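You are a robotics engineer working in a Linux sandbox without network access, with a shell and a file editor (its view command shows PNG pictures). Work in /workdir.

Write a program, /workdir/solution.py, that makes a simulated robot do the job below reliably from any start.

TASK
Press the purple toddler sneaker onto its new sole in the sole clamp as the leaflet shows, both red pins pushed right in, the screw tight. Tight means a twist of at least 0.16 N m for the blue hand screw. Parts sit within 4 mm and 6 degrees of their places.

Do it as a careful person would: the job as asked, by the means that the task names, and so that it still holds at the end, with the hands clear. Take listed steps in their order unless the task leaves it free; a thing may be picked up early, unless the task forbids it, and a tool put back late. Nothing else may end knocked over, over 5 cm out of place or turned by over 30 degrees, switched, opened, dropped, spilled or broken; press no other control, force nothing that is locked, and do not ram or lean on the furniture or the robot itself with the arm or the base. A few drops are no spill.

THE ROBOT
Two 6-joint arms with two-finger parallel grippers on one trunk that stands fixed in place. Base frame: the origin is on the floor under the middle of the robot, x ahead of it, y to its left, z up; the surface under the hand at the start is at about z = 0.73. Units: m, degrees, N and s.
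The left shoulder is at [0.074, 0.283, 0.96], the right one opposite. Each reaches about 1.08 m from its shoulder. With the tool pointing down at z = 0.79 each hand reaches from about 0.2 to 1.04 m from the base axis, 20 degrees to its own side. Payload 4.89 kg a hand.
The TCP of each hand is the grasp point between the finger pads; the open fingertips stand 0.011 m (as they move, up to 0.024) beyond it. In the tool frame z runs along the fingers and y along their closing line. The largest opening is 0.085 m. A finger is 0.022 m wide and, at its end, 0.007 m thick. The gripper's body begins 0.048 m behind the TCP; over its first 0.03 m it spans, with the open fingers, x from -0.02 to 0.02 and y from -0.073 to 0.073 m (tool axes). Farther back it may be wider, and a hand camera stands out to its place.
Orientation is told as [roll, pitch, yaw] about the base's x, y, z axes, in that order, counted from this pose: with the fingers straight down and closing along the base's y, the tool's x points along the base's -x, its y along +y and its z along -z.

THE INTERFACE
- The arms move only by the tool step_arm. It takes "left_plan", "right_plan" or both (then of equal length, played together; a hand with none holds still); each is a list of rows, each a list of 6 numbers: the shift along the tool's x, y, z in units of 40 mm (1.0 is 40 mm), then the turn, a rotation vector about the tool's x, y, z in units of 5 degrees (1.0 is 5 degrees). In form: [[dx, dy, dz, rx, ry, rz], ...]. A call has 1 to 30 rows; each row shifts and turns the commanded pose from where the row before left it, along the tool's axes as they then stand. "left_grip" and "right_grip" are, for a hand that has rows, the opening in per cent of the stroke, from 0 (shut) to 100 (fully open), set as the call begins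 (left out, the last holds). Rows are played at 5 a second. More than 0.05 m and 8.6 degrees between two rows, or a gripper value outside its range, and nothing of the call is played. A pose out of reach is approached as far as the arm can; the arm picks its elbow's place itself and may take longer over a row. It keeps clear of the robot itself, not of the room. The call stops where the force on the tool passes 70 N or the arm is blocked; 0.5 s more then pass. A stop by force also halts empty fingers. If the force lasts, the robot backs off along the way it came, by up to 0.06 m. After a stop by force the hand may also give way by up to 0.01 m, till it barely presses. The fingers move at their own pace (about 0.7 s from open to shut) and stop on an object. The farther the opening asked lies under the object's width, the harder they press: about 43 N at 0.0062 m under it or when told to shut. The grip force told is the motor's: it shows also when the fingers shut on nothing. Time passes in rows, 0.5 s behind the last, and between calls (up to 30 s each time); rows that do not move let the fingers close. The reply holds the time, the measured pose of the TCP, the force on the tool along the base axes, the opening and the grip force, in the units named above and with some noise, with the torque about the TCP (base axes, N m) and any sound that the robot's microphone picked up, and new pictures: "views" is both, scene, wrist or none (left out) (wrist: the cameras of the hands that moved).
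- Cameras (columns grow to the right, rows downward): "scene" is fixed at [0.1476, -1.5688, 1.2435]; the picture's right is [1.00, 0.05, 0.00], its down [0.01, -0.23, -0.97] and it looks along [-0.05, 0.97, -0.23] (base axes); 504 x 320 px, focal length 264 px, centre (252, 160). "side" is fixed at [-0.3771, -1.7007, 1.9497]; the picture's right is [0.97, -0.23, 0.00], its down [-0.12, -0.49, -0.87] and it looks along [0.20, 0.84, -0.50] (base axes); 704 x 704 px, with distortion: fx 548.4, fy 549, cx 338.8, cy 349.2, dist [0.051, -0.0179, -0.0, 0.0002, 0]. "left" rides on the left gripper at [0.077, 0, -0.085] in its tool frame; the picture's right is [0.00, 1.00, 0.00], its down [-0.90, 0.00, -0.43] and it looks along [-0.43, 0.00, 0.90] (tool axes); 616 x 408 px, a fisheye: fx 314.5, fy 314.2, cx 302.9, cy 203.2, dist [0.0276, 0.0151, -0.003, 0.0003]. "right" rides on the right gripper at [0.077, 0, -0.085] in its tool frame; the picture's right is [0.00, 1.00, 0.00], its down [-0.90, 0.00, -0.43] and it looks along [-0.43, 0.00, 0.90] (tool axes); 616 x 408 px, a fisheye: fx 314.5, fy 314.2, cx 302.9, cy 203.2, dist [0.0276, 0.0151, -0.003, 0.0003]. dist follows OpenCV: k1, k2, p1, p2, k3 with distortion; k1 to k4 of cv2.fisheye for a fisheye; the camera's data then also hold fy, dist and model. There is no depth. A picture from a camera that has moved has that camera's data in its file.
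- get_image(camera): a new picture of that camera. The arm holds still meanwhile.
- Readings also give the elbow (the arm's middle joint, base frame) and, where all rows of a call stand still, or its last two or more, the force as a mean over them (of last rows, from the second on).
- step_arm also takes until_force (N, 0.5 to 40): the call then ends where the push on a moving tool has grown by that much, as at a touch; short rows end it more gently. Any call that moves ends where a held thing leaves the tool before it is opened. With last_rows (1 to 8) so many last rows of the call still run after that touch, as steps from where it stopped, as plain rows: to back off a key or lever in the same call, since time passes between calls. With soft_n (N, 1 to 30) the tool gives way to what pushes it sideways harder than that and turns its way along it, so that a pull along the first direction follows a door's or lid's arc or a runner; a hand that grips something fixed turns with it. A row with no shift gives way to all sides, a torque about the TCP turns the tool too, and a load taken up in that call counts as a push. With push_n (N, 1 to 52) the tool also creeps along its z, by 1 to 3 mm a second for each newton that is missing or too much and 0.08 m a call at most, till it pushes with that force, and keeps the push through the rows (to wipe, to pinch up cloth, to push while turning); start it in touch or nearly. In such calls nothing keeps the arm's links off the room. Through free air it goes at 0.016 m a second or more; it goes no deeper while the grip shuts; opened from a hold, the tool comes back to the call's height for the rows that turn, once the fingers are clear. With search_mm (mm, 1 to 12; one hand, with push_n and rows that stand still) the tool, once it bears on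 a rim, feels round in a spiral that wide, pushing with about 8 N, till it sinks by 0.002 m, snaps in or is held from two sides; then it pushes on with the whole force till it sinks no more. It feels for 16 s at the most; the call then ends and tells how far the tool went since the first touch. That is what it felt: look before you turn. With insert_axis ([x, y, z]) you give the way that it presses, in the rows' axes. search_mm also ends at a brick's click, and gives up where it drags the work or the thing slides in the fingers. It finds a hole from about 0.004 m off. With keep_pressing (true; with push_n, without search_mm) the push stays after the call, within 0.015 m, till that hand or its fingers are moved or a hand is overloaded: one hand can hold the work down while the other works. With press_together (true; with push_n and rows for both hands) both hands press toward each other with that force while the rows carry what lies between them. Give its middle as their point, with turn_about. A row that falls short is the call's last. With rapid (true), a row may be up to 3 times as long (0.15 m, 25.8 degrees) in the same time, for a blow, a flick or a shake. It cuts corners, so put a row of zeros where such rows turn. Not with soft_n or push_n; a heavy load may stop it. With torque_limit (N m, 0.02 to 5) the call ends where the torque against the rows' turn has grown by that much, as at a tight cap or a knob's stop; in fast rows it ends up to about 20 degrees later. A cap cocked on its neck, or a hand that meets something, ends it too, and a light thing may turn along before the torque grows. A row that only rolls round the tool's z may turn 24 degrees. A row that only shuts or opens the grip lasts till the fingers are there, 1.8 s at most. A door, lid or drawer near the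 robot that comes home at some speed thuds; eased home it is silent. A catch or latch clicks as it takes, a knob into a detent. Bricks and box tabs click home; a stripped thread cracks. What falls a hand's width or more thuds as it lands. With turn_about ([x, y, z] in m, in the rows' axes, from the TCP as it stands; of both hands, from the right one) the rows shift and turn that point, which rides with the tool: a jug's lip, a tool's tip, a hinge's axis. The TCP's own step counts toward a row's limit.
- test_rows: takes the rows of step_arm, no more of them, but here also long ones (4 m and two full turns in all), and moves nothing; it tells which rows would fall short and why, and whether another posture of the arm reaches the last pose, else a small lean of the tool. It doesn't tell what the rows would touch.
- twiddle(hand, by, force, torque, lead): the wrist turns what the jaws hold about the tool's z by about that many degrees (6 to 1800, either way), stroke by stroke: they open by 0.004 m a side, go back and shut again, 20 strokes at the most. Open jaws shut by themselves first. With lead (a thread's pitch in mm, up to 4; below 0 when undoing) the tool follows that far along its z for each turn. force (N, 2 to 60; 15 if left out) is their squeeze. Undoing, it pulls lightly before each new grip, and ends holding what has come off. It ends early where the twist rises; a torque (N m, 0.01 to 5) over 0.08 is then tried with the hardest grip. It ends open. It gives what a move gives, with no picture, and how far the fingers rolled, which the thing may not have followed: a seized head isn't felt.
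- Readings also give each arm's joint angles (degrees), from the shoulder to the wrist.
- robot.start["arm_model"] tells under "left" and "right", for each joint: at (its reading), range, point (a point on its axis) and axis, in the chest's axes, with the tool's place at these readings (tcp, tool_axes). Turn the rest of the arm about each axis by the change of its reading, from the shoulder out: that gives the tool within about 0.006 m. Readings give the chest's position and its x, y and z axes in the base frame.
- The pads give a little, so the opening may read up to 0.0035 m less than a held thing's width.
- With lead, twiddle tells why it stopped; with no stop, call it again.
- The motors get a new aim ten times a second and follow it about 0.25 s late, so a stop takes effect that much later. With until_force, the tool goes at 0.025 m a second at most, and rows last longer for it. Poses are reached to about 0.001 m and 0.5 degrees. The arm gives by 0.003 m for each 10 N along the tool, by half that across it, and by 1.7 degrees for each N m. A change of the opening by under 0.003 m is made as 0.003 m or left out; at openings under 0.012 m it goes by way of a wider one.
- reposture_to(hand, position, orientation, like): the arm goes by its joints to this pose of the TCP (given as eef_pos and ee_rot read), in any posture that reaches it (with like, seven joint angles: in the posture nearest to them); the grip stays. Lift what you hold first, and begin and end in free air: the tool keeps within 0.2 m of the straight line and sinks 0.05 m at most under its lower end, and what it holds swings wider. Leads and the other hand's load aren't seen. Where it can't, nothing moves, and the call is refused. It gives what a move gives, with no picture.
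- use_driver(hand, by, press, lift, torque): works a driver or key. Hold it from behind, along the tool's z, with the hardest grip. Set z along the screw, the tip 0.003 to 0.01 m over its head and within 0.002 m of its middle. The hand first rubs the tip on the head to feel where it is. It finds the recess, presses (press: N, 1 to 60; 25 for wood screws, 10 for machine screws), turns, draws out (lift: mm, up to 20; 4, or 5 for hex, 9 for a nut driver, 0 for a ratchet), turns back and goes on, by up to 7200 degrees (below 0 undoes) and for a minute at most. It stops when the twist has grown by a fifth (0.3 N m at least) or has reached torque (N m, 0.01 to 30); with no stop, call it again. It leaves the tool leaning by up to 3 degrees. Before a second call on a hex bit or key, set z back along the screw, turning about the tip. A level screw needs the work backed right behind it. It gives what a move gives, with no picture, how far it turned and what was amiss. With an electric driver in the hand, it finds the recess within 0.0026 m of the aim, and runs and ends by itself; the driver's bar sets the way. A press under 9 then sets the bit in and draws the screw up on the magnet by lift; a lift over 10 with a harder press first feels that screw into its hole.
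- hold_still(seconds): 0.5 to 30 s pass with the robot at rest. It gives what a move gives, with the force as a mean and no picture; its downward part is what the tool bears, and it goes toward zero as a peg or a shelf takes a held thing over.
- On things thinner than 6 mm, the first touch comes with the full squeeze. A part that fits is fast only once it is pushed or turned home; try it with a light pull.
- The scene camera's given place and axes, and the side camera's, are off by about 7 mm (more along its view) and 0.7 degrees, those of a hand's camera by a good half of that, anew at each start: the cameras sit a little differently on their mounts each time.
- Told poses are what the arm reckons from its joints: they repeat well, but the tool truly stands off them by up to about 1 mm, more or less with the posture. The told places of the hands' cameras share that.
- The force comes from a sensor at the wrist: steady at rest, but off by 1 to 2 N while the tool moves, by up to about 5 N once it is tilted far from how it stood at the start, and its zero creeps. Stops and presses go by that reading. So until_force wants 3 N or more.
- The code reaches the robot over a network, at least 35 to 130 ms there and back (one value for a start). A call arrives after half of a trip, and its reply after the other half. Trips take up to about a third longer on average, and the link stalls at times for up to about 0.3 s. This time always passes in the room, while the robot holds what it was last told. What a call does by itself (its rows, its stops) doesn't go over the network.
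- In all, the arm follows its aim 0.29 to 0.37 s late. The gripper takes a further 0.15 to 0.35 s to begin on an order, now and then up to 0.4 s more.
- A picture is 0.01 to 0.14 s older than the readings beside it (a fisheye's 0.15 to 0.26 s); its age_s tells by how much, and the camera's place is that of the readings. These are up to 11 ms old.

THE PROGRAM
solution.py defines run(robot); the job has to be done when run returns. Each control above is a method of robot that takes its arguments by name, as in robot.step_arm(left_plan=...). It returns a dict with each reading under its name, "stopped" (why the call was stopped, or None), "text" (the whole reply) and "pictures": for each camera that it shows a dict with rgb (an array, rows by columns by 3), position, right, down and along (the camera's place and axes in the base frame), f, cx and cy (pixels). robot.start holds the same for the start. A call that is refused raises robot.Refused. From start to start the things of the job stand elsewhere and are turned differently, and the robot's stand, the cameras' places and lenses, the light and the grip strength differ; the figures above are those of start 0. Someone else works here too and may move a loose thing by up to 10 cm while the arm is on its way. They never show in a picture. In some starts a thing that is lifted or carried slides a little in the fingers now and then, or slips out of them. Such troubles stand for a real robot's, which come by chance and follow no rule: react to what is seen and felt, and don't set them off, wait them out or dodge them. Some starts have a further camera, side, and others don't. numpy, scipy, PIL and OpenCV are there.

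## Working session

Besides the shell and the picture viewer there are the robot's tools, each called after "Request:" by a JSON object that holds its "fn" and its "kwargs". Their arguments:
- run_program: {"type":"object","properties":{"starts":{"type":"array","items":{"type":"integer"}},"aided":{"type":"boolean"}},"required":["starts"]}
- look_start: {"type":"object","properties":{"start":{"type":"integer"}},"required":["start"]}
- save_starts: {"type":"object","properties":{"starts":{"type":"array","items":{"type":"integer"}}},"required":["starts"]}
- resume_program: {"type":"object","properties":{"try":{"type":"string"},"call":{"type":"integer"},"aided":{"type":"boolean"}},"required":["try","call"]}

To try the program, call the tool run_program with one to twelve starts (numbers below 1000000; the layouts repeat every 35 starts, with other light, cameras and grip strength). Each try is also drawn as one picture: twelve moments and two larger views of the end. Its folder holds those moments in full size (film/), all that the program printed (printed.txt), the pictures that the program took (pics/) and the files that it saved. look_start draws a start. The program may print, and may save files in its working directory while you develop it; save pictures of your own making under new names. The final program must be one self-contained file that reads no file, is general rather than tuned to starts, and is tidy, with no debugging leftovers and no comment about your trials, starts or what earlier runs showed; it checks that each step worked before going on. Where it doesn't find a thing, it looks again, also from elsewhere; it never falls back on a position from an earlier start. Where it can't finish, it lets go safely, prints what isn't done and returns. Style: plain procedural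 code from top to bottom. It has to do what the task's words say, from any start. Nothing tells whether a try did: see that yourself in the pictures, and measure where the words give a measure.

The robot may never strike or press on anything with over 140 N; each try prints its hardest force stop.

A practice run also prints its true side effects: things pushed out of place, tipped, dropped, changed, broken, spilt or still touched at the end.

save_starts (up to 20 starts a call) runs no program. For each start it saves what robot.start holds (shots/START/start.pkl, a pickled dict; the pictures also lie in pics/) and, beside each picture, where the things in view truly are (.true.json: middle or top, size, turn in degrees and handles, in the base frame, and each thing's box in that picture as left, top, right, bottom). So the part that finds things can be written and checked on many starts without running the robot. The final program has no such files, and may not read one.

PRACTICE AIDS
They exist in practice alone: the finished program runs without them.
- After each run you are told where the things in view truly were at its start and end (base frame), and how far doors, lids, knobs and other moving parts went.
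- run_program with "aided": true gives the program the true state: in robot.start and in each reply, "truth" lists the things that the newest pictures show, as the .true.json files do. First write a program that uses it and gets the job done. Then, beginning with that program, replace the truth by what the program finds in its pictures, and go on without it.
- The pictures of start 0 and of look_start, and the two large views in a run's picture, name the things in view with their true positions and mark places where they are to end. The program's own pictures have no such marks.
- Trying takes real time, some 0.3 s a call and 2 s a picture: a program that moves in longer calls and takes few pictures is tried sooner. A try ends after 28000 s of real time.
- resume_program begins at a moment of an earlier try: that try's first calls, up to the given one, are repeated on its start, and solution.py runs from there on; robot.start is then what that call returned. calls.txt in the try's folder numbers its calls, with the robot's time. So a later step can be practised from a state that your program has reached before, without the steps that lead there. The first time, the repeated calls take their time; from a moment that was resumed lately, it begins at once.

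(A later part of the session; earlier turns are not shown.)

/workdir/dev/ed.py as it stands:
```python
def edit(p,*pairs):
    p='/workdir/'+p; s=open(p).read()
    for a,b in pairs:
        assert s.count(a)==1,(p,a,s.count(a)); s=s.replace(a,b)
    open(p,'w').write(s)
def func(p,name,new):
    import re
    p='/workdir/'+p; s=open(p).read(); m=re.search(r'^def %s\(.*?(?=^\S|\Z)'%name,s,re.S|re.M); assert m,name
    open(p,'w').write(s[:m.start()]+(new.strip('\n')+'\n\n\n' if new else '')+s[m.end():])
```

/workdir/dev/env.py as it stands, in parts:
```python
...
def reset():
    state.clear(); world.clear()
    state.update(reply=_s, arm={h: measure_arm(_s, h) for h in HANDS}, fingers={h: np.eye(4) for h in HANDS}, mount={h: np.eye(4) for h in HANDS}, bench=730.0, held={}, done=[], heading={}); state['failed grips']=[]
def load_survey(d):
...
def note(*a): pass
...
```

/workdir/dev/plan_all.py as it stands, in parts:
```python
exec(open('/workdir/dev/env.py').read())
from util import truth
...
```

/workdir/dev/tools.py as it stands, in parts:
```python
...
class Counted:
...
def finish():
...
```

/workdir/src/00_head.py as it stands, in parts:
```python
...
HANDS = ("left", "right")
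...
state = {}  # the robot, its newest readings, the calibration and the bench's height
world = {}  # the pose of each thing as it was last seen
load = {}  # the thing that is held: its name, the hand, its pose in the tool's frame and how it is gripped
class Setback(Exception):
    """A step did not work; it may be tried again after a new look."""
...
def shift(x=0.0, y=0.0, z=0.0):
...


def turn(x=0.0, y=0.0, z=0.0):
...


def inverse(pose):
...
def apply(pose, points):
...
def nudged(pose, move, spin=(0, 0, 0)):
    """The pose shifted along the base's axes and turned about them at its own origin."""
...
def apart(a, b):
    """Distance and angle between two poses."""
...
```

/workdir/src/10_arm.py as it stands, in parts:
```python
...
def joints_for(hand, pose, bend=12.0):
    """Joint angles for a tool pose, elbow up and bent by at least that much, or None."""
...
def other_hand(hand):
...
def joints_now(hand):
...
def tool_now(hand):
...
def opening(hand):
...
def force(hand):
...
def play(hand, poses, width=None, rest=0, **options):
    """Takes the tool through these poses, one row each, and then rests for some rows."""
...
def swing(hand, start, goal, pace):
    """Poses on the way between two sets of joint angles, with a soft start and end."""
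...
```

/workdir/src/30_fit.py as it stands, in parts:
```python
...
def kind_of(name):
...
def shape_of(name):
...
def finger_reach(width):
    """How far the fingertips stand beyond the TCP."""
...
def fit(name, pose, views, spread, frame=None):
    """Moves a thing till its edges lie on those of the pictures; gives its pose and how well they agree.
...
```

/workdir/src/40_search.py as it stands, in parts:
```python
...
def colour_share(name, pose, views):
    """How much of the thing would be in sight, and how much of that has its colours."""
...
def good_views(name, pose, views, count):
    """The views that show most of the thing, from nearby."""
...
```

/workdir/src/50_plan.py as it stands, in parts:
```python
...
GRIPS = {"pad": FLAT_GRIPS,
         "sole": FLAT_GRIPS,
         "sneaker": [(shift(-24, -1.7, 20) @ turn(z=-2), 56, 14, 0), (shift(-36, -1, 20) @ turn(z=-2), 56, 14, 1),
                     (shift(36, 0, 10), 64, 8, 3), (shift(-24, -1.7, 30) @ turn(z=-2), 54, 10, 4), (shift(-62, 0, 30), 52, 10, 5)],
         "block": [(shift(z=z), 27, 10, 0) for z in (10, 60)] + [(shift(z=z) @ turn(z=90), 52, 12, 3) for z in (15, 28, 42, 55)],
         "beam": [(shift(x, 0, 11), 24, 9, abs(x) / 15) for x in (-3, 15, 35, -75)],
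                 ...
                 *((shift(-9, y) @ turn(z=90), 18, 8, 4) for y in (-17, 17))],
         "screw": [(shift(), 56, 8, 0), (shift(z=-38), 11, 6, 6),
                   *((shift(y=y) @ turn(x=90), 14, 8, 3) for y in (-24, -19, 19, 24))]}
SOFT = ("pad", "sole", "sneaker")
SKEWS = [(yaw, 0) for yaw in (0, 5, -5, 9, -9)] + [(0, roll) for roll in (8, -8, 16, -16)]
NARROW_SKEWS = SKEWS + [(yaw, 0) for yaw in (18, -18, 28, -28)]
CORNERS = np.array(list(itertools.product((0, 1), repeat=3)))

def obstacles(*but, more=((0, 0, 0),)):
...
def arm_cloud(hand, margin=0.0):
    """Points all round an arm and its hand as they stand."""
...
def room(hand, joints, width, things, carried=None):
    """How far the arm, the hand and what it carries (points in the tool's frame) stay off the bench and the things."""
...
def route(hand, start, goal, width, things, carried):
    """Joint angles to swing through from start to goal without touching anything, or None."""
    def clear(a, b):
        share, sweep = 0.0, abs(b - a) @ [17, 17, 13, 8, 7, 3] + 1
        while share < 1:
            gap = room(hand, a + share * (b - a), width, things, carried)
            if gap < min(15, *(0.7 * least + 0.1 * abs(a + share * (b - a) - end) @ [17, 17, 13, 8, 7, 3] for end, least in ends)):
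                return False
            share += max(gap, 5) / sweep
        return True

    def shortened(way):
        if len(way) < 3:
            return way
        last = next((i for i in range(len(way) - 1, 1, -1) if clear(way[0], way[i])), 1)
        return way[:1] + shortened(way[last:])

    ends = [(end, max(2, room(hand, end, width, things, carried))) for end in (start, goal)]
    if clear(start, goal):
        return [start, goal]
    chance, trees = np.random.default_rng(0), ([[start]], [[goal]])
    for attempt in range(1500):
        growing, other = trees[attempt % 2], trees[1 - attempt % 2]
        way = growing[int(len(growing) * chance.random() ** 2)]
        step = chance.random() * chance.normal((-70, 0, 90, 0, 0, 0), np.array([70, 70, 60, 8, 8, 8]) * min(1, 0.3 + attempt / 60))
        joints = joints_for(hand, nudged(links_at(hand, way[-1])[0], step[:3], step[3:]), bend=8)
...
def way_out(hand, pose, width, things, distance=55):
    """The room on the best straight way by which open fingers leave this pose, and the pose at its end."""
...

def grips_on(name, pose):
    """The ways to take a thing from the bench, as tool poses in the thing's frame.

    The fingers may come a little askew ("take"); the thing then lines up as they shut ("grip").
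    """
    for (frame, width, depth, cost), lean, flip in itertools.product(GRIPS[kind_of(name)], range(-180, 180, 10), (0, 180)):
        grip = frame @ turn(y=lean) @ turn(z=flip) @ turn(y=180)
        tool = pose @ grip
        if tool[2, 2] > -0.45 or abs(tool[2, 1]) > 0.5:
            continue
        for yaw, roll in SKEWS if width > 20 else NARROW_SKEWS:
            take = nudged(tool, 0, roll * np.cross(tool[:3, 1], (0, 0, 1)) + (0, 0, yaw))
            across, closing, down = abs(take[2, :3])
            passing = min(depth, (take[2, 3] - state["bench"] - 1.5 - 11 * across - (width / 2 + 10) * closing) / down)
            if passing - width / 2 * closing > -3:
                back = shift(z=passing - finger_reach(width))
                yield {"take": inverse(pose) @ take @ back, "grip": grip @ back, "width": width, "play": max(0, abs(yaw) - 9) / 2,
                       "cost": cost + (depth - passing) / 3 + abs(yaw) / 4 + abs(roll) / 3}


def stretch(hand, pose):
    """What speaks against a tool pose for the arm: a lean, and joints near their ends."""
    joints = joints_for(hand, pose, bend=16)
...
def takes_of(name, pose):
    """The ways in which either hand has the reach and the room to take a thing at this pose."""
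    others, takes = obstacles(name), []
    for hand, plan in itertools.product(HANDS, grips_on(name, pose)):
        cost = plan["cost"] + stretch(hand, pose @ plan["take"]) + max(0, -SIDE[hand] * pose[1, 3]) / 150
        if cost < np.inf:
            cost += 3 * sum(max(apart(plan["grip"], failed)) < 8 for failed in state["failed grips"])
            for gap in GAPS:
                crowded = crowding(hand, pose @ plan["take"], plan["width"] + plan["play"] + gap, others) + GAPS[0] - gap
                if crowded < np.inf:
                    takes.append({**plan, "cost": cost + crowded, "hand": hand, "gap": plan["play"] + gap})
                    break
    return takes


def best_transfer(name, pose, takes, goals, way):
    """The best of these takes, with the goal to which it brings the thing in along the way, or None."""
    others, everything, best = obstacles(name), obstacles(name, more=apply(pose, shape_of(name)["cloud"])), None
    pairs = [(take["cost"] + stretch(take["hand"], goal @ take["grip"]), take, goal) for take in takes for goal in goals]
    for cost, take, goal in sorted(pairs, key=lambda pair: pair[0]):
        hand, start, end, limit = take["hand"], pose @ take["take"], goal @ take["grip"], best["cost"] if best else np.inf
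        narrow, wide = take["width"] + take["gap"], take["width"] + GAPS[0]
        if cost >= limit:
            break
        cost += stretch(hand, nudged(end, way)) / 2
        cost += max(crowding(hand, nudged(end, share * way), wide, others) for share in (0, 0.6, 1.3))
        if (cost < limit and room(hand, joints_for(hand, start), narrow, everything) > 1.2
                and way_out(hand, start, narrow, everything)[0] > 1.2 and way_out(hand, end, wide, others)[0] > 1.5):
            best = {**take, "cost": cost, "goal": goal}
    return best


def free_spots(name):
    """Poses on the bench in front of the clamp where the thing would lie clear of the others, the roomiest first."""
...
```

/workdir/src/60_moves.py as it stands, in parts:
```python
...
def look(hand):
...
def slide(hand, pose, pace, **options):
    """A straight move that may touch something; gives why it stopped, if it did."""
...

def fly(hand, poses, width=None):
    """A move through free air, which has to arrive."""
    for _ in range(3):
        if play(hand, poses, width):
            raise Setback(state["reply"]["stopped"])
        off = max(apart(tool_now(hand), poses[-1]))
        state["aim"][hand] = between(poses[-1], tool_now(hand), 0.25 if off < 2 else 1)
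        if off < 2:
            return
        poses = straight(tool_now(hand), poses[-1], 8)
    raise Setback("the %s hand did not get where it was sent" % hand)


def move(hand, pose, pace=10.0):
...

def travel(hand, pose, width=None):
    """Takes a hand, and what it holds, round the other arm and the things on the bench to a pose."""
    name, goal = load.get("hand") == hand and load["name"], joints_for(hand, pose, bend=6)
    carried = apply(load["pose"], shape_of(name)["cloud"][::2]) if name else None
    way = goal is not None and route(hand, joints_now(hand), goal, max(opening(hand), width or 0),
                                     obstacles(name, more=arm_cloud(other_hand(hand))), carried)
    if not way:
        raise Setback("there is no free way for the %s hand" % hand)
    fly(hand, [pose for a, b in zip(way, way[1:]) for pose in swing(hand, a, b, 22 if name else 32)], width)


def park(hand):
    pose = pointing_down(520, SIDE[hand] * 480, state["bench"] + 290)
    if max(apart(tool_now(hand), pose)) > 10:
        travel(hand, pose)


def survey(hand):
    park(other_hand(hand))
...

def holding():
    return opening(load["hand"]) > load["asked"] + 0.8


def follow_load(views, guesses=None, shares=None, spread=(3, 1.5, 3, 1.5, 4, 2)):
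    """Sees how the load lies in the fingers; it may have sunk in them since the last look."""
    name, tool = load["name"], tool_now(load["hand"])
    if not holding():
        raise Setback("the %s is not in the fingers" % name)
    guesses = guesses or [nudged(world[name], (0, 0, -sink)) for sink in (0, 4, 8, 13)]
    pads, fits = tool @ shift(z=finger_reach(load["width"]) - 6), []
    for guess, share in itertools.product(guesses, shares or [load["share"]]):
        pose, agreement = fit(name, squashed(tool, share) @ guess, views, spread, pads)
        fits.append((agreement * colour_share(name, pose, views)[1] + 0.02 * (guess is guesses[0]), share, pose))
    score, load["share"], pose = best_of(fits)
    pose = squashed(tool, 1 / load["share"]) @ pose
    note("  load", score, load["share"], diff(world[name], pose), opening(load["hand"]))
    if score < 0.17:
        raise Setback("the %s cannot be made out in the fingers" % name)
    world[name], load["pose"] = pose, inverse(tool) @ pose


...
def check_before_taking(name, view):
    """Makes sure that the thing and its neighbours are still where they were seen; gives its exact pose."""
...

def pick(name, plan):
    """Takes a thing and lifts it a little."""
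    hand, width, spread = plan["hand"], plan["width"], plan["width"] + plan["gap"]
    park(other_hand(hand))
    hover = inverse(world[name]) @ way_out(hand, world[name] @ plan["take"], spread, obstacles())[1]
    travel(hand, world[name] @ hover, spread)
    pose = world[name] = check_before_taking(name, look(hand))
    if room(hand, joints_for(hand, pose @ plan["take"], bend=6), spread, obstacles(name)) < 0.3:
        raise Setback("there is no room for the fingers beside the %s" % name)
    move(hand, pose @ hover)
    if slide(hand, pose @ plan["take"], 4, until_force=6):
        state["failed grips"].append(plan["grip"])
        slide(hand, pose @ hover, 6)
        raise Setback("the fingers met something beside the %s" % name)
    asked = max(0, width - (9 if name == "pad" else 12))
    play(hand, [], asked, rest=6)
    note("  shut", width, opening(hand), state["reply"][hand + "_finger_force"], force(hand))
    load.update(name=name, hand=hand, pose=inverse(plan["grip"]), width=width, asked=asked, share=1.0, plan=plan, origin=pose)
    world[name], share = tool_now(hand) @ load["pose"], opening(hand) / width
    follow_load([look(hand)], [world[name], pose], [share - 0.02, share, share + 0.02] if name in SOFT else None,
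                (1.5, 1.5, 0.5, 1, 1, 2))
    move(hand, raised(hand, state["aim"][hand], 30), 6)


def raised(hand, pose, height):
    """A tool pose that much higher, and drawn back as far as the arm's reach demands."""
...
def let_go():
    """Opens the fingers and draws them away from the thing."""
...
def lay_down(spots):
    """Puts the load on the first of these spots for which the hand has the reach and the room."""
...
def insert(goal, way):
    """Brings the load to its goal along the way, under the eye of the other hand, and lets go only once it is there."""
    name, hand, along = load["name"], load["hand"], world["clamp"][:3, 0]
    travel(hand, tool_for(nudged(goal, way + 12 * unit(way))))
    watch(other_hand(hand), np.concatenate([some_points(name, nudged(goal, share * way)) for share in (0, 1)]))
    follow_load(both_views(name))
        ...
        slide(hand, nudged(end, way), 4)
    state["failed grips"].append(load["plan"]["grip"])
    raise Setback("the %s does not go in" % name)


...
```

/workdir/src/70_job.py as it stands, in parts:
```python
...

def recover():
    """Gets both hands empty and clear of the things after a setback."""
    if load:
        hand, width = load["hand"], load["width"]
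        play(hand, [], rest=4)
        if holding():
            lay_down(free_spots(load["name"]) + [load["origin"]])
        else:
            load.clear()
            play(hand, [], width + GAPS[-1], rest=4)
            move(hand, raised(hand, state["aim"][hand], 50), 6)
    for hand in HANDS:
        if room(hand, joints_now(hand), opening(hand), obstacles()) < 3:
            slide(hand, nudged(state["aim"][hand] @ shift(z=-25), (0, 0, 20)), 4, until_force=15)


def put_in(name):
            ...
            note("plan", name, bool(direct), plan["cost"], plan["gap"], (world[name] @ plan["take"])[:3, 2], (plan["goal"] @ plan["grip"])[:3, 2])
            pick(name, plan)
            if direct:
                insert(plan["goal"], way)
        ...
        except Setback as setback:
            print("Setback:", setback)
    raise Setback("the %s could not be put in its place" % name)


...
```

```bash
cd /workdir && python - <<'E'
exec(open('dev/ed.py').read())
edit('src/50_plan.py',
('''[(shift(), 56, 8, 0), (shift(z=-38), 11, 6, 6),
                   *((shift(y=y) @ turn(x=90), 14, 8, 3) for y in (-24, -19, 19, 24))]}''',
'''[*((turn(x=angle), 56, 8, abs(angle) / 4) for angle in (0, -20, 20)), (shift(z=-38), 11, 8, 8),
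                   *((shift(y=y) @ turn(x=90), 14, 8, 3) for y in (-27, -24, 24, 27))]}'''),
('NARROW_SKEWS = SKEWS + [(yaw, 0) for yaw in (18, -18, 28, -28)]\n',''),
('''plan["width"] + plan["play"] + gap, others)''','''plan["width"] + gap, others)'''),('"gap": plan["play"] + gap','"gap": gap'),
('''0.7 * least + 0.1 * abs(a''','''least + 0.1 * abs(a'''),
('''ends = [(end, max(2, room(hand, end, width, things, carried))) for end in (start, goal)]''',
 '''ends = [(end, min(0.7 * gap, gap - 2)) for end in (start, goal) for gap in [room(hand, end, width, things, carried)]]'''),
('''        cost += stretch(hand, nudged(end, way)) / 2
''','''        cost += stretch(hand, nudged(end, way)) / 2 + 2 * (room(hand, joints_for(hand, end), take["width"], others) < 0.5)
'''))
func('src/50_plan.py','grips_on','''
def grips_on(name, pose):
    """The ways to take a thing from the bench, as tool poses in the thing's frame.

    The fingers may come a little askew ("take"); the thing then lines up as they shut ("grip").
    """
    for (frame, width, depth, cost), lean, flip in itertools.product(GRIPS[kind_of(name)], range(-180, 180, 10), (0, 180)):
        grip = frame @ turn(y=lean) @ turn(z=flip) @ turn(y=180)
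        tool = pose @ grip
        if tool[2, 2] > -0.45 or abs(tool[2, 1]) > 0.5:
            continue
        for yaw, roll in SKEWS:
            take = nudged(tool, 0, roll * np.cross(tool[:3, 1], (0, 0, 1)) + (0, 0, yaw))
            across, closing, down = abs(take[2, :3])
            ahead = 7 * take[2, 0] * down
            lowest = take[2, 3] - (11 - abs(ahead)) * across - (width / 2 + 10) * closing
            passing = min(depth, (lowest - state["bench"] - 1.5) / down)
            if passing - width / 2 * np.radians(abs(roll)) > -2:
                back = shift(ahead, 0, passing - finger_reach(width))
                yield {"take": inverse(pose) @ take @ back, "grip": grip @ back, "width": width,
                       "cost": cost + (depth - passing) / 3 + abs(yaw) / 4 + abs(roll) / 3}
''')
func('src/40_search.py','judged','''
def score_of(name, pose, views, agreement):
    """How convincing a fit is. The block's colour tells little, being much like the bench's."""
    return agreement * max(colour_share(name, pose, views)[1], 0.65 if name == "block" else 0.2)


def judged(name, pose, views, spread):
    """Fits a thing in the views that show it best; gives how convincing that is, and its pose."""
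    views = good_views(name, pose, views, 5)
    pose, agreement = fit(name, pose, views, spread)
    return score_of(name, pose, views, agreement), pose
''')
func('src/60_moves.py','travel','''
def travel(hand, pose, width=None):
    """Takes a hand, and what it holds, round the other arm and the things on the bench to a pose.

    Fingers that are to shut do so at once; they open only on arrival.
    """
    name, goal = load.get("hand") == hand and load["name"], joints_for(hand, pose, bend=6)
    if width is not None and width < opening(hand) - 2:
        play(hand, [], width, rest=3)
    carried = apply(load["pose"], shape_of(name)["cloud"][::2]) if name else None
    things = obstacles(name, more=arm_cloud(other_hand(hand)))
    way = goal is not None and route(hand, joints_now(hand), goal, opening(hand), things, carried)
    if not way:
        raise Setback("there is no free way for the %s hand" % hand)
    fly(hand, [pose for a, b in zip(way, way[1:]) for pose in swing(hand, a, b, 22 if name else 32)])
    if width is not None and width > opening(hand) + 2:
        play(hand, [], width, rest=5)
''')
func('src/60_moves.py','holding','''
def holding():
    return state["reply"][load["hand"] + "_finger_force"] > 0.8 and opening(load["hand"]) > 4
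''')
edit('src/60_moves.py',
('def fly(hand, poses, width=None):','def fly(hand, poses):'),('if play(hand, poses, width):','if play(hand, poses):'),
('agreement * colour_share(name, pose, views)[1] + 0.02','score_of(name, pose, views, agreement) + 0.02'),
('''    if score < 0.17:
        raise Setback("the %s cannot''','''    if score < 0.14:
        raise Setback("the %s cannot'''),
)
func('src/60_moves.py','pick','''
def pick(name, plan):
    """Takes a thing and lifts it a little."""
    hand, width, spread = plan["hand"], plan["width"], plan["width"] + plan["gap"]
    park(other_hand(hand))
    hover = inverse(world[name]) @ way_out(hand, world[name] @ plan["take"], spread, obstacles())[1]
    travel(hand, world[name] @ hover, spread)
    pose = world[name] = check_before_taking(name, look(hand))
    if room(hand, joints_for(hand, pose @ plan["take"], bend=6), spread, obstacles(name)) < 0.3:
        raise Setback("there is no room for the fingers beside the %s" % name)
    move(hand, pose @ hover)
    touched = slide(hand, pose @ plan["take"], 4, until_force=6)
    score = judged(name, pose, [look(hand)], (1, 1, 0, 0, 0, 1))[0]
    note("  between", score, touched, force(hand))
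    if touched or score < 0.13:
        slide(hand, pose @ hover, 6)
        raise Setback("the fingers did not get round the %s" % name)
    play(hand, [], width - 11 if width > 23 else 0, rest=6)
    note("  shut", width, opening(hand), state["reply"][hand + "_finger_force"], force(hand))
    load.update(name=name, hand=hand, pose=inverse(plan["grip"]), width=width, share=1.0, origin=pose)
    world[name], share = tool_now(hand) @ load["pose"], opening(hand) / width
    follow_load([look(hand)], [world[name], pose], [share - 0.02, share, share + 0.02] if name in SOFT else None,
                (1.5, 1.5, 0.5, 1, 1, 2))
    move(hand, raised(hand, state["aim"][hand], 30), 6)
''')
edit('src/60_moves.py',('''    state["failed grips"].append(load["plan"]["grip"])\n''',''))
edit('src/50_plan.py',('''            cost += 3 * sum(max(apart(plan["grip"], failed)) < 8 for failed in state["failed grips"])''',
'''            cost += sum(max(0, 4 - max(apart(pose @ plan["take"], tried)) / 6) for tried in state["tried"])'''))
func('src/70_job.py','recover','''
def recover():
    """Gets both hands empty and clear of the things after a setback."""
    if load:
        play(load["hand"], [], rest=4)
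        if holding() and apart(world[load["name"]], load["origin"])[0] > 10:
            lay_down(free_spots(load["name"]) + [load["origin"]])
        else:
            let_go()
    for hand in HANDS:
        if room(hand, joints_now(hand), opening(hand), obstacles()) < 3:
            slide(hand, nudged(state["aim"][hand] @ shift(z=-25), (0, 0, 20)), 4, until_force=15)
''')
edit('src/70_job.py',('state["failed grips"]','state["tried"]'),
('''            pick(name, plan)
''','''            state["tried"].append(world[name] @ plan["take"])
            pick(name, plan)
'''))
edit('dev/env.py',("state['failed grips']","state['tried']"))
E
cat > dev/m.py <<'E'
_run=run; _print=print; SETBACKS=[]
def print(*a):
    note('PRINT',*a)
    SETBACKS.append((CALLS[0],{k:v for k,v in state['reply'].items() if k not in('pictures','truth')},dict(world),dict(load),dict(state['aim'])))
    if not a[0].startswith('Setback'): _print(*a)
def run(robot):
    try: _run(Counted(robot))
    except Exception as e:
        import traceback; note(traceback.format_exc()); _print('CRASH',e)
    finish(); pickle.dump(SETBACKS,open('setbacks.pkl','wb'))
E
cat > dev/drop.py <<'E'
# lets each part fall once, somewhere on its way
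_fly=fly; _insert=insert; ARMED=[]; DROPPED=set()
def insert(goal,way):
    if load['name'] not in DROPPED: DROPPED.add(load['name']); ARMED.append(1)
    return _insert(goal,way)
def fly(hand,poses):
    if ARMED and load.get('hand')==hand:
        ARMED.clear(); r=np.random.default_rng(int(abs(poses[0][0,3])*1000)); k=min(int(r.random()**0.7*len(poses)),len(poses)-2)+1
        play(hand,poses[:k]); note('DROP',load['name'],k,len(poses),world[load['name']][:3,3])
        play(hand,poses[k:k+2],load['width']+6,rest=2); play(hand,[],rest=3)
        raise Setback('emulated drop')
    _fly(hand,poses)
_put_in=put_in
E
cat dev/drop.py dev/m.py > dev/md.py; python dev/plan_all.py 0 0 6 23 11 26; sh build.sh md
```

```text
0 pad:l2 sol:l3 sne:r0 blo:r0 bea:r1 fir:Dl5 sec:r1 scr:r4 25s
6 pad:l2 sol:l3 sne:r2 blo:r0 bea:r1 fir:l1 sec:r2 scr:Dr15 27s
23 pad:l5 sol:l2 sne:r10 blo:r0 bea:r1 fir:r1 sec:r2 scr:r14 6s
11 pad:l2 sol:l3 sne:r0 blo:r0 bea:r1 fir:r1 sec:l2 scr:r9 6s
26 pad:l2 sol:r2 sne:r5 blo:r0 bea:r1 fir:l1 sec:r2 scr:r15 9s
```

Request:
{"fn": "run_program", "kwargs": {"starts": [6,24,8,11,14,16], "aided": true}}

```text
start 6: the program ran to its end; ended at 1237 s after 405 calls; force stops 0; side effects: none; picture: runs/021_start6/film.png
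truly, at the start (base frame, m): shaped foam pad middle [0.88, 0.351, 0.735], turned -164.0 degrees; small white sole middle [0.787, 0.196, 0.735], turned -2.0 degrees; purple toddler sneaker middle [0.921, -0.223, 0.758], turned 21.0 degrees; wooden pressing block middle [0.803, -0.361, 0.765], turned -59.0 degrees; cross beam middle [0.698, 0.003, 0.745], turned -85.0 degrees; red lock pin middle [0.782, 0.103, 0.739], turned -42.0 degrees; red lock pin middle [0.762, -0.188, 0.739], turned 147.0 degrees; blue hand screw middle [1.07, -0.241, 0.742], turned 159.0 degrees; small polishing brush middle [0.74, 0.465, 0.741], turned 0.0 degrees
truly, at the end (base frame, m): shaped foam pad middle [0.86, -0.02, 0.751], turned -91.0 degrees; small white sole middle [0.86, -0.02, 0.761], turned -90.0 degrees; purple toddler sneaker middle [0.86, -0.019, 0.794], turned -92.0 degrees; wooden pressing block middle [0.859, 0.019, 0.809], turned 90.0 degrees; cross beam middle [0.86, -0.019, 0.869], turned -90.0 degrees; red lock pin middle [0.783, 0.105, 0.739], turned -43.0 degrees; red lock pin middle [0.814, -0.171, 0.744], turned -25.0 degrees; blue hand screw middle [1.07, -0.241, 0.742], turned 159.0 degrees; small polishing brush middle [0.74, 0.465, 0.741], turned 0.0 degrees; blue kit box right front ear middle [0.702, 0.581, 0.731], turned to -0.0 degrees (shut 90.0, open 0.0); blue kit box inner wall middle [0.653, 0.7, 0.731], turned to 0.0 degrees (shut 90.0, open 0.0); blue kit box wall top middle [0.678, 0.7, 0.731], turned to -0.0 degrees (shut 90.0, open 0.0); blue kit box front wall middle [0.704, 0.7, 0.731], turned to -0.0 degrees (shut 90.0, open 0.0); blue kit box right side middle [0.793, 0.581, 0.731], turned to 0.0 degrees (shut 90.0, open 0.0)
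truly, parts that move: blue kit box right front ear turns from 90 (shut) to 0 (open) degrees: -0 at the start, -0 to -0 on the way, -0 at the end; blue kit box inner wall turns from 90 (shut) to 0 (open) degrees: 0 at the start, 0 to 0 on the way, 0 at the end; blue kit box wall top turns from 90 (shut) to 0 (open) degrees: -0 at the start, -0 to -0 on the way, -0 at the end; blue kit box front wall turns from 90 (shut) to 0 (open) degrees: -0 at the start, -0 to -0 on the way, -0 at the end; blue kit box right side turns from 90 (shut) to 0 (open) degrees: 0 at the start, 0 to 0 on the way, 0 at the end; blue kit box right back ear turns from 90 (shut) to 0 (open) degrees: 0 at the start, 0 to 0 on the way, 0 at the end; blue kit box right lid wing turns from 90 (shut) to 0 (open) degrees: 0 at the start, 0 to 0 on the way, 0 at the end; blue kit box back wall turns from 90 (shut) to 0 (open) degrees: -0 at the start, -0 to -0 on the way, -0 at the end
Not done: the first pin could not be put in its place

start 24: the program ran to its end; ended at 1160 s after 444 calls; force stops 0; side effects: none; picture: runs/021_start24/film.png
truly, at the start (base frame, m): shaped foam pad middle [0.788, 0.391, 0.735], turned 131.0 degrees; small white sole middle [0.848, 0.211, 0.735], turned 2.0 degrees; purple toddler sneaker middle [0.773, -0.17, 0.758], turned -7.0 degrees; wooden pressing block middle [0.694, -0.28, 0.765], turned 165.0 degrees; cross beam middle [0.716, 0.028, 0.745], turned -91.0 degrees; red lock pin middle [0.638, 0.319, 0.739], turned -15.0 degrees; red lock pin middle [0.642, -0.199, 0.739], turned -1.0 degrees; blue hand screw middle [0.925, -0.26, 0.766], turned -145.0 degrees
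truly, at the end (base frame, m): shaped foam pad middle [0.861, 0.03, 0.751], turned -90.0 degrees; small white sole middle [0.78, 0.024, 0.754], turned -67.0 degrees; purple toddler sneaker middle [0.773, -0.17, 0.758], turned -7.0 degrees; wooden pressing block middle [0.694, -0.28, 0.765], turned 165.0 degrees; cross beam middle [0.716, 0.028, 0.745], turned -91.0 degrees; red lock pin middle [0.638, 0.319, 0.739], turned -15.0 degrees; red lock pin middle [0.642, -0.199, 0.739], turned -1.0 degrees; blue hand screw middle [0.925, -0.26, 0.766], turned -145.0 degrees; small polishing brush middle [0.74, 0.515, 0.741], turned 0.0 degrees; blue kit box right front ear middle [0.702, 0.631, 0.731], turned to -0.0 degrees (shut 90.0, open 0.0); blue kit box inner wall middle [0.653, 0.75, 0.731], turned to 0.0 degrees (shut 90.0, open 0.0); blue kit box right side middle [0.793, 0.631, 0.731], turned to 0.0 degrees (shut 90.0, open 0.0); blue kit box wall top middle [0.678, 0.75, 0.731], turned to -0.0 degrees (shut 90.0, open 0.0); blue kit box front wall middle [0.704, 0.75, 0.731], turned to -0.0 degrees (shut 90.0, open 0.0)
truly, parts that move: blue kit box right front ear turns from 90 (shut) to 0 (open) degrees: -0 at the start, -0 to -0 on the way, -0 at the end; blue kit box inner wall turns from 90 (shut) to 0 (open) degrees: 0 at the start, 0 to 0 on the way, 0 at the end; blue kit box right side turns from 90 (shut) to 0 (open) degrees: 0 at the start, 0 to 0 on the way, 0 at the end; blue kit box wall top turns from 90 (shut) to 0 (open) degrees: -0 at the start, -0 to -0 on the way, -0 at the end; blue kit box front wall turns from 90 (shut) to 0 (open) degrees: -0 at the start, -0 to -0 on the way, -0 at the end; blue kit box right back ear turns from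 90 (shut) to 0 (open) degrees: 0 at the start, 0 to 0 on the way, 0 at the end; blue kit box right lid wing turns from 90 (shut) to 0 (open) degrees: 0 at the start, 0 to 0 on the way, 0 at the end; blue kit box back wall turns from 90 (shut) to 0 (open) degrees: -0 at the start, -0 to -0 on the way, -0 at the end
Not done: the sole could not be put in its place

start 8: the program ran to its end; ended at 647 s after 255 calls; force stops 0; side effects: sp foam is still touched; picture: runs/021_start8/film.png
truly, at the start (base frame, m): shaped foam pad middle [0.762, 0.351, 0.735], turned -159.0 degrees; small white sole middle [0.744, 0.175, 0.735], turned 15.0 degrees; purple toddler sneaker middle [0.754, -0.235, 0.758], turned -6.0 degrees; wooden pressing block middle [0.895, -0.219, 0.765], turned 161.0 degrees; cross beam middle [0.726, -0.03, 0.745], turned 71.0 degrees; red lock pin middle [0.602, 0.114, 0.739], turned 23.0 degrees; red lock pin middle [0.634, -0.068, 0.739], turned -5.0 degrees; blue hand screw middle [0.962, -0.328, 0.742], turned 121.0 degrees
truly, at the end (base frame, m): shaped foam pad middle [0.664, 0.287, 0.905], turned -94.0 degrees; small white sole middle [0.744, 0.175, 0.735], turned 15.0 degrees; purple toddler sneaker middle [0.754, -0.235, 0.758], turned -6.0 degrees; wooden pressing block middle [0.895, -0.219, 0.765], turned 161.0 degrees; cross beam middle [0.736, -0.029, 0.745], turned 74.0 degrees; red lock pin middle [0.602, 0.114, 0.739], turned 23.0 degrees; red lock pin middle [0.634, -0.068, 0.739], turned -5.0 degrees; blue hand screw middle [0.962, -0.328, 0.742], turned 121.0 degrees; small polishing brush middle [0.74, 0.465, 0.741], turned 0.0 degrees; blue kit box right front ear middle [0.702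, 0.581, 0.731], turned to -0.0 degrees (shut 90.0, open 0.0); blue kit box right side middle [0.793, 0.581, 0.731], turned to 0.0 degrees (shut 90.0, open 0.0); press leaflet middle [1.108, -0.014, 0.863], turned -80.0 degrees; blue kit box right back ear middle [0.882, 0.581, 0.731], turned to 0.0 degrees (shut 90.0, open 0.0); blue kit box wall top middle [0.678, 0.7, 0.731], turned to -0.0 degrees (shut 90.0, open 0.0); blue kit box inner wall middle [0.653, 0.7, 0.731], turned to 0.0 degrees (shut 90.0, open 0.0); blue kit box front wall middle [0.704, 0.7, 0.731], turned to -0.0 degrees (shut 90.0, open 0.0)
truly, parts that move: blue kit box right front ear turns from 90 (shut) to 0 (open) degrees: -0 at the start, -0 to -0 on the way, -0 at the end; blue kit box inner wall turns from 90 (shut) to 0 (open) degrees: 0 at the start, 0 to 0 on the way, 0 at the end; blue kit box wall top turns from 90 (shut) to 0 (open) degrees: -0 at the start, -0 to -0 on the way, -0 at the end; blue kit box front wall turns from 90 (shut) to 0 (open) degrees: -0 at the start, -0 to -0 on the way, -0 at the end; blue kit box right side turns from 90 (shut) to 0 (open) degrees: 0 at the start, 0 to 0 on the way, 0 at the end; blue kit box right back ear turns from 90 (shut) to 0 (open) degrees: 0 at the start, 0 to 0 on the way, 0 at the end; blue kit box right lid wing turns from 90 (shut) to 0 (open) degrees: 0 at the start, 0 to 0 on the way, 0 at the end; blue kit box back wall turns from 90 (shut) to 0 (open) degrees: -0 at the start, -0 to -0 on the way, -0 at the end
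Not done: the pad could not be put in its place
The hands are not clear: the right hand did not get where it was sent

start 11: the program ran to its end; ended at 1453 s after 504 calls; force stops 0; side effects: none; picture: runs/021_start11/film.png
truly, at the start (base frame, m): shaped foam pad middle [0.778, 0.342, 0.735], turned -27.0 degrees; small white sole middle [0.8, 0.185, 0.735], turned 0.0 degrees; purple toddler sneaker middle [0.766, -0.251, 0.758], turned 20.0 degrees; wooden pressing block middle [0.972, -0.24, 0.765], turned 68.0 degrees; cross beam middle [0.747, -0.022, 0.745], turned -89.0 degrees; red lock pin middle [0.662, 0.033, 0.739], turned 82.0 degrees; red lock pin middle [0.662, -0.037, 0.739], turned 74.0 degrees; blue hand screw middle [1.069, -0.29, 0.742], turned -6.0 degrees; small polishing brush middle [0.74, 0.465, 0.741], turned 0.0 degrees; blue kit box right front ear middle [0.702, 0.581, 0.731], turned to -0.0 degrees (shut 90.0, open 0.0)
truly, at the end (base frame, m): shaped foam pad middle [0.861, -0.019, 0.751], turned -91.0 degrees; small white sole middle [0.861, -0.021, 0.761], turned -90.0 degrees; purple toddler sneaker middle [0.798, -0.028, 0.768], turned -85.0 degrees; wooden pressing block middle [0.972, -0.24, 0.765], turned 68.0 degrees; cross beam middle [0.747, -0.022, 0.745], turned -90.0 degrees; red lock pin middle [0.662, 0.033, 0.739], turned 82.0 degrees; red lock pin middle [0.662, -0.037, 0.739], turned 74.0 degrees; blue hand screw middle [1.069, -0.29, 0.742], turned -6.0 degrees; small polishing brush middle [0.74, 0.465, 0.741], turned 0.0 degrees; blue kit box right front ear middle [0.702, 0.581, 0.731], turned to -0.0 degrees (shut 90.0, open 0.0); blue kit box inner wall middle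 [0.653, 0.7, 0.731], turned to 0.0 degrees (shut 90.0, open 0.0); blue kit box wall top middle [0.678, 0.7, 0.731], turned to -0.0 degrees (shut 90.0, open 0.0); blue kit box front wall middle [0.704, 0.7, 0.731], turned to -0.0 degrees (shut 90.0, open 0.0); blue kit box right side middle [0.793, 0.581, 0.731], turned to 0.0 degrees (shut 90.0, open 0.0)
truly, parts that move: blue kit box right front ear turns from 90 (shut) to 0 (open) degrees: -0 at the start, -0 to -0 on the way, -0 at the end; blue kit box inner wall turns from 90 (shut) to 0 (open) degrees: 0 at the start, 0 to 0 on the way, 0 at the end; blue kit box wall top turns from 90 (shut) to 0 (open) degrees: -0 at the start, -0 to -0 on the way, -0 at the end; blue kit box front wall turns from 90 (shut) to 0 (open) degrees: -0 at the start, -0 to -0 on the way, -0 at the end; blue kit box right side turns from 90 (shut) to 0 (open) degrees: 0 at the start, 0 to 0 on the way, 0 at the end; blue kit box right back ear turns from 90 (shut) to 0 (open) degrees: 0 at the start, 0 to 0 on the way, 0 at the end; blue kit box right lid wing turns from 90 (shut) to 0 (open) degrees: 0 at the start, 0 to 0 on the way, 0 at the end; blue kit box back wall turns from 90 (shut) to 0 (open) degrees: -0 at the start, -0 to -0 on the way, -0 at the end
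Not done: the sneaker could not be put in its place

start 14: the program ran to its end; ended at 1166 s after 432 calls; force stops 0; side effects: none; picture: runs/021_start14/film.png
truly, at the start (base frame, m): shaped foam pad middle [0.916, 0.352, 0.735], turned -1.0 degrees; small white sole middle [0.856, 0.193, 0.735], turned -8.0 degrees; purple toddler sneaker middle [0.798, -0.278, 0.758], turned -69.0 degrees; wooden pressing block middle [0.96, -0.154, 0.765], turned 19.0 degrees; cross beam middle [0.678, -0.038, 0.745], turned 85.0 degrees; red lock pin middle [0.749, 0.057, 0.739], turned 149.0 degrees; red lock pin middle [0.659, -0.278, 0.739], turned -145.0 degrees; blue hand screw middle [0.977, -0.278, 0.742], turned 14.0 degrees
truly, at the end (base frame, m): shaped foam pad middle [0.86, -0.019, 0.751], turned -91.0 degrees; small white sole middle [0.8, -0.001, 0.762], turned -111.0 degrees; purple toddler sneaker middle [0.798, -0.278, 0.758], turned -69.0 degrees; wooden pressing block middle [0.96, -0.154, 0.765], turned 19.0 degrees; cross beam middle [0.678, -0.038, 0.745], turned 85.0 degrees; red lock pin middle [0.747, 0.061, 0.739], turned 145.0 degrees; red lock pin middle [0.659, -0.278, 0.739], turned -145.0 degrees; blue hand screw middle [0.977, -0.278, 0.742], turned 14.0 degrees; small polishing brush middle [0.74, 0.465, 0.741], turned 0.0 degrees; blue kit box right front ear middle [0.702, 0.581, 0.731], turned to -0.0 degrees (shut 90.0, open 0.0); blue kit box inner wall middle [0.653, 0.7, 0.731], turned to 0.0 degrees (shut 90.0, open 0.0); blue kit box wall top middle [0.678, 0.7, 0.731], turned to -0.0 degrees (shut 90.0, open 0.0); blue kit box front wall middle [0.704, 0.7, 0.731], turned to -0.0 degrees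 (shut 90.0, open 0.0); blue kit box right side middle [0.793, 0.581, 0.731], turned to 0.0 degrees (shut 90.0, open 0.0)
truly, parts that move: blue kit box right front ear turns from 90 (shut) to 0 (open) degrees: -0 at the start, -0 to -0 on the way, -0 at the end; blue kit box inner wall turns from 90 (shut) to 0 (open) degrees: 0 at the start, 0 to 0 on the way, 0 at the end; blue kit box wall top turns from 90 (shut) to 0 (open) degrees: -0 at the start, -0 to -0 on the way, -0 at the end; blue kit box front wall turns from 90 (shut) to 0 (open) degrees: -0 at the start, -0 to -0 on the way, -0 at the end; blue kit box right side turns from 90 (shut) to 0 (open) degrees: 0 at the start, 0 to 0 on the way, 0 at the end; blue kit box right back ear turns from 90 (shut) to 0 (open) degrees: 0 at the start, 0 to 0 on the way, 0 at the end; blue kit box right lid wing turns from 90 (shut) to 0 (open) degrees: 0 at the start, 0 to 0 on the way, 0 at the end; blue kit box back wall turns from 90 (shut) to 0 (open) degrees: -0 at the start, -0 to -0 on the way, -0 at the end
Not done: the sole could not be put in its place

start 16: the program ran to its end; ended at 1622 s after 659 calls; force stops 0; side effects: none; picture: runs/021_start16/film.png
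truly, at the start (base frame, m): shaped foam pad middle [0.856, 0.342, 0.735], turned -178.0 degrees; small white sole middle [0.882, 0.2, 0.735], turned -8.0 degrees; purple toddler sneaker middle [0.788, -0.213, 0.758], turned 2.0 degrees; wooden pressing block middle [0.962, -0.134, 0.765], turned 95.0 degrees; cross beam middle [0.74, -0.019, 0.745], turned -82.0 degrees; red lock pin middle [0.652, -0.056, 0.739], turned -118.0 degrees; red lock pin middle [0.662, -0.358, 0.739], turned -154.0 degrees; blue hand screw middle [0.777, -0.319, 0.742], turned 67.0 degrees
truly, at the end (base frame, m): shaped foam pad middle [0.86, -0.021, 0.751], turned -90.0 degrees; small white sole middle [0.725, 0.01, 0.762], turned -13.0 degrees; purple toddler sneaker middle [0.788, -0.213, 0.758], turned 2.0 degrees; wooden pressing block middle [0.962, -0.134, 0.765], turned 95.0 degrees; cross beam middle [0.745, -0.018, 0.745], turned -83.0 degrees; red lock pin middle [0.652, -0.056, 0.739], turned -118.0 degrees; red lock pin middle [0.662, -0.358, 0.739], turned -154.0 degrees; blue hand screw middle [0.777, -0.319, 0.742], turned 67.0 degrees; small polishing brush middle [0.74, 0.465, 0.741], turned 0.0 degrees; blue kit box right front ear middle [0.702, 0.581, 0.731], turned to -0.0 degrees (shut 90.0, open 0.0); blue kit box inner wall middle [0.653, 0.7, 0.731], turned to 0.0 degrees (shut 90.0, open 0.0); blue kit box wall top middle [0.678, 0.7, 0.731], turned to -0.0 degrees (shut 90.0, open 0.0); blue kit box front wall middle [0.704, 0.7, 0.731], turned to -0.0 degrees (shut 90.0, open 0.0); blue kit box right side middle [0.793, 0.581, 0.731], turned to 0.0 degrees (shut 90.0, open 0.0)
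truly, parts that move: blue kit box right front ear turns from 90 (shut) to 0 (open) degrees: -0 at the start, -0 to -0 on the way, -0 at the end; blue kit box inner wall turns from 90 (shut) to 0 (open) degrees: 0 at the start, 0 to 0 on the way, 0 at the end; blue kit box wall top turns from 90 (shut) to 0 (open) degrees: -0 at the start, -0 to -0 on the way, -0 at the end; blue kit box front wall turns from 90 (shut) to 0 (open) degrees: -0 at the start, -0 to -0 on the way, -0 at the end; blue kit box right side turns from 90 (shut) to 0 (open) degrees: 0 at the start, 0 to 0 on the way, 0 at the end; blue kit box right back ear turns from 90 (shut) to 0 (open) degrees: 0 at the start, 0 to 0 on the way, 0 at the end; blue kit box right lid wing turns from 90 (shut) to 0 (open) degrees: 0 at the start, 0 to 0 on the way, 0 at the end; blue kit box back wall turns from 90 (shut) to 0 (open) degrees: -0 at the start, -0 to -0 on the way, -0 at the end
Not done: the sole could not be put in its place
```

```bash
cd /workdir; for r in 6 24 8 11 14 16; do echo == $r; sed 's/array//g;s/  */ /g' runs/021_start$r/notes.txt | awk '/DROP/{print; n=2; next} /find/&&n>0{print; n=0}' | cut -c1-160; grep -o "Setback: [a-z ']*" runs/021_start$r/notes.txt | sort | uniq -c | sed 's/  */ /g;s/Setback: //' | tr '\n' ';'; echo; done
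```

```text
== 6
[c40 v16] DROP pad 27 34 [771.58 -2.09 897.06]
[c52 v19] find pad 0.37 [ 772.2 5.85 741.57 6.75 5.36 -107.11] [(([773., 6., 746.]), -107.0, 7)]
[c88 v33] DROP sole 22 52 [745.88 125.43 832.41]
[c100 v36] find sole 0.39 [761.59 63.52 745.06 -1.51 -17.52 108.09] [(([760., 63., 750.]), 110.0, 15)]
[c138 v50] DROP sneaker 23 64 [ 743.58 -184.94 908.96]
[c150 v53] find sneaker 0.52 [ 733.38 -180.51 747.6 4.74 -9.98 86.99] [(([ 732., -184., 773.]), 87.0, 10)]
[c189 v67] DROP block 9 33 [ 769.39 -307.94 835.19]
[c201 v70] find block 0.37 [ 671.88 -349.6 744.24 52. 91.13 91.13] [(([ 702., -332., 743.]), -59.0, 90)]
[c282 v96] DROP beam 5 19 [741.82 -2. 833.78]
[c294 v99] find beam 0.53 [742.55 2.13 730.74 0. 0. -74.5 ] [(([742., 3., 745.]), -74.0, 0)]
[c332 v113] DROP first pin 1 30 [ 770.82 -175.59 774.55]
[c344 v116] find first pin 0.47 [ 801.56 -165.23 744.74 88.47 -19.44 -19.44] [(([783., 105., 739.]), -43.0, 0), (([ 814., -171., 744.]), -25.0, 90)]
 6 emulated drop; 11 no grip reaches the first pin; 1 stopped in row ;
== 24
[c40 v16] DROP pad 7 33 [764.23 278.21 816.68]
[c52 v19] find pad 0.45 [764.37 262.18 730.28 0. 0. 176.83] [(([765., 262., 735.]), 177.0, 0)]
[c131 v45] DROP sole 17 27 [777.96 70.8 841.12]
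[c173 v62] find sole 0.08 [ 773.89 -171.16 730.28 0. 0. -5.47] [(([780., 24., 754.]), -67.0, 137)]
 2 emulated drop; 10 the sole was not found;
== 8
[c40 v16] DROP pad 26 32 [790.08 -5.92 880.89]
[c52 v19] find pad 0.38 [710.3 -42.71 756.51 -10.31 -15.69 -42.44] [(([705., -46., 762.]), -31.0, 161)]
 1 emulated drop; 2 stopped in row ; 5 the fingers did not get round the pad; 1 the pad does not go in; 3 the right hand did not get where it was sent;
== 11
[c52 v20] DROP pad 32 33 [854.59 -20.36 805.43]
[c64 v23] find pad 0.58 [858.92 -21.24 746.32 0.61 -0.64 -89.13] [(([861., -20., 751.]), -89.0, 0)]
[c75 v26] DROP sole 49 52 [830.27 -22.01 820.33]
[c87 v29] find sole 0.40 [832.88 -17.22 761.54 -0.86 3.2 -93.83] [(([836., -16., 776.]), -93.0, 26)]
[c162 v55] DROP sneaker 32 41 [762.51 -28.83 877.79]
[c203 v72] find sneaker 0.15 [783.21 -24.76 745.46 -13.88 24.63 -80.46] [(([798., -28., 768.]), -85.0, 66)]
 3 emulated drop; 1 the pad is no longer where it was; 11 the sneaker was not found; 1 the sole cannot be made out in the fingers; 5 there is no free way for the right hand;
== 14
[c40 v16] DROP pad 4 39 [887.4 342.74 820.13]
[c52 v19] find pad 0.40 [876.12 346.54 729.92 0. 0. -13.4 ] [(([875., 348., 735.]), -14.0, 0)]
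[c89 v33] DROP sole 22 31 [782.97 -1.91 852.23]
[c131 v50] find sole 0.10 [ 797.96 -279.51 729.92 0. 0. -68.94] [(([800., -1., 762.]), -111.0, 157)]
 2 emulated drop; 11 the sole was not found;
== 16
[c40 v16] DROP pad 17 33 [734.13 53.2 914.27]
[c52 v19] find pad 0.34 [ 710.33 40.35 747.38 21.47 -14.01 -100.36] [(([707., 41., 757.]), -100.0, 34)]
[c316 v131] DROP sole 23 35 [698.75 12.61 940.45]
[c358 v148] find sole 0.09 [ 788.1 -215.25 729.38 0. 0. 2.09] [(([725., 10., 762.]), -13.0, 156)]
 2 emulated drop; 2 no grip reaches the pad; 3 the left hand cannot reach that far; 1 the left hand did not get where it was sent; 11 the sole was not found;
```

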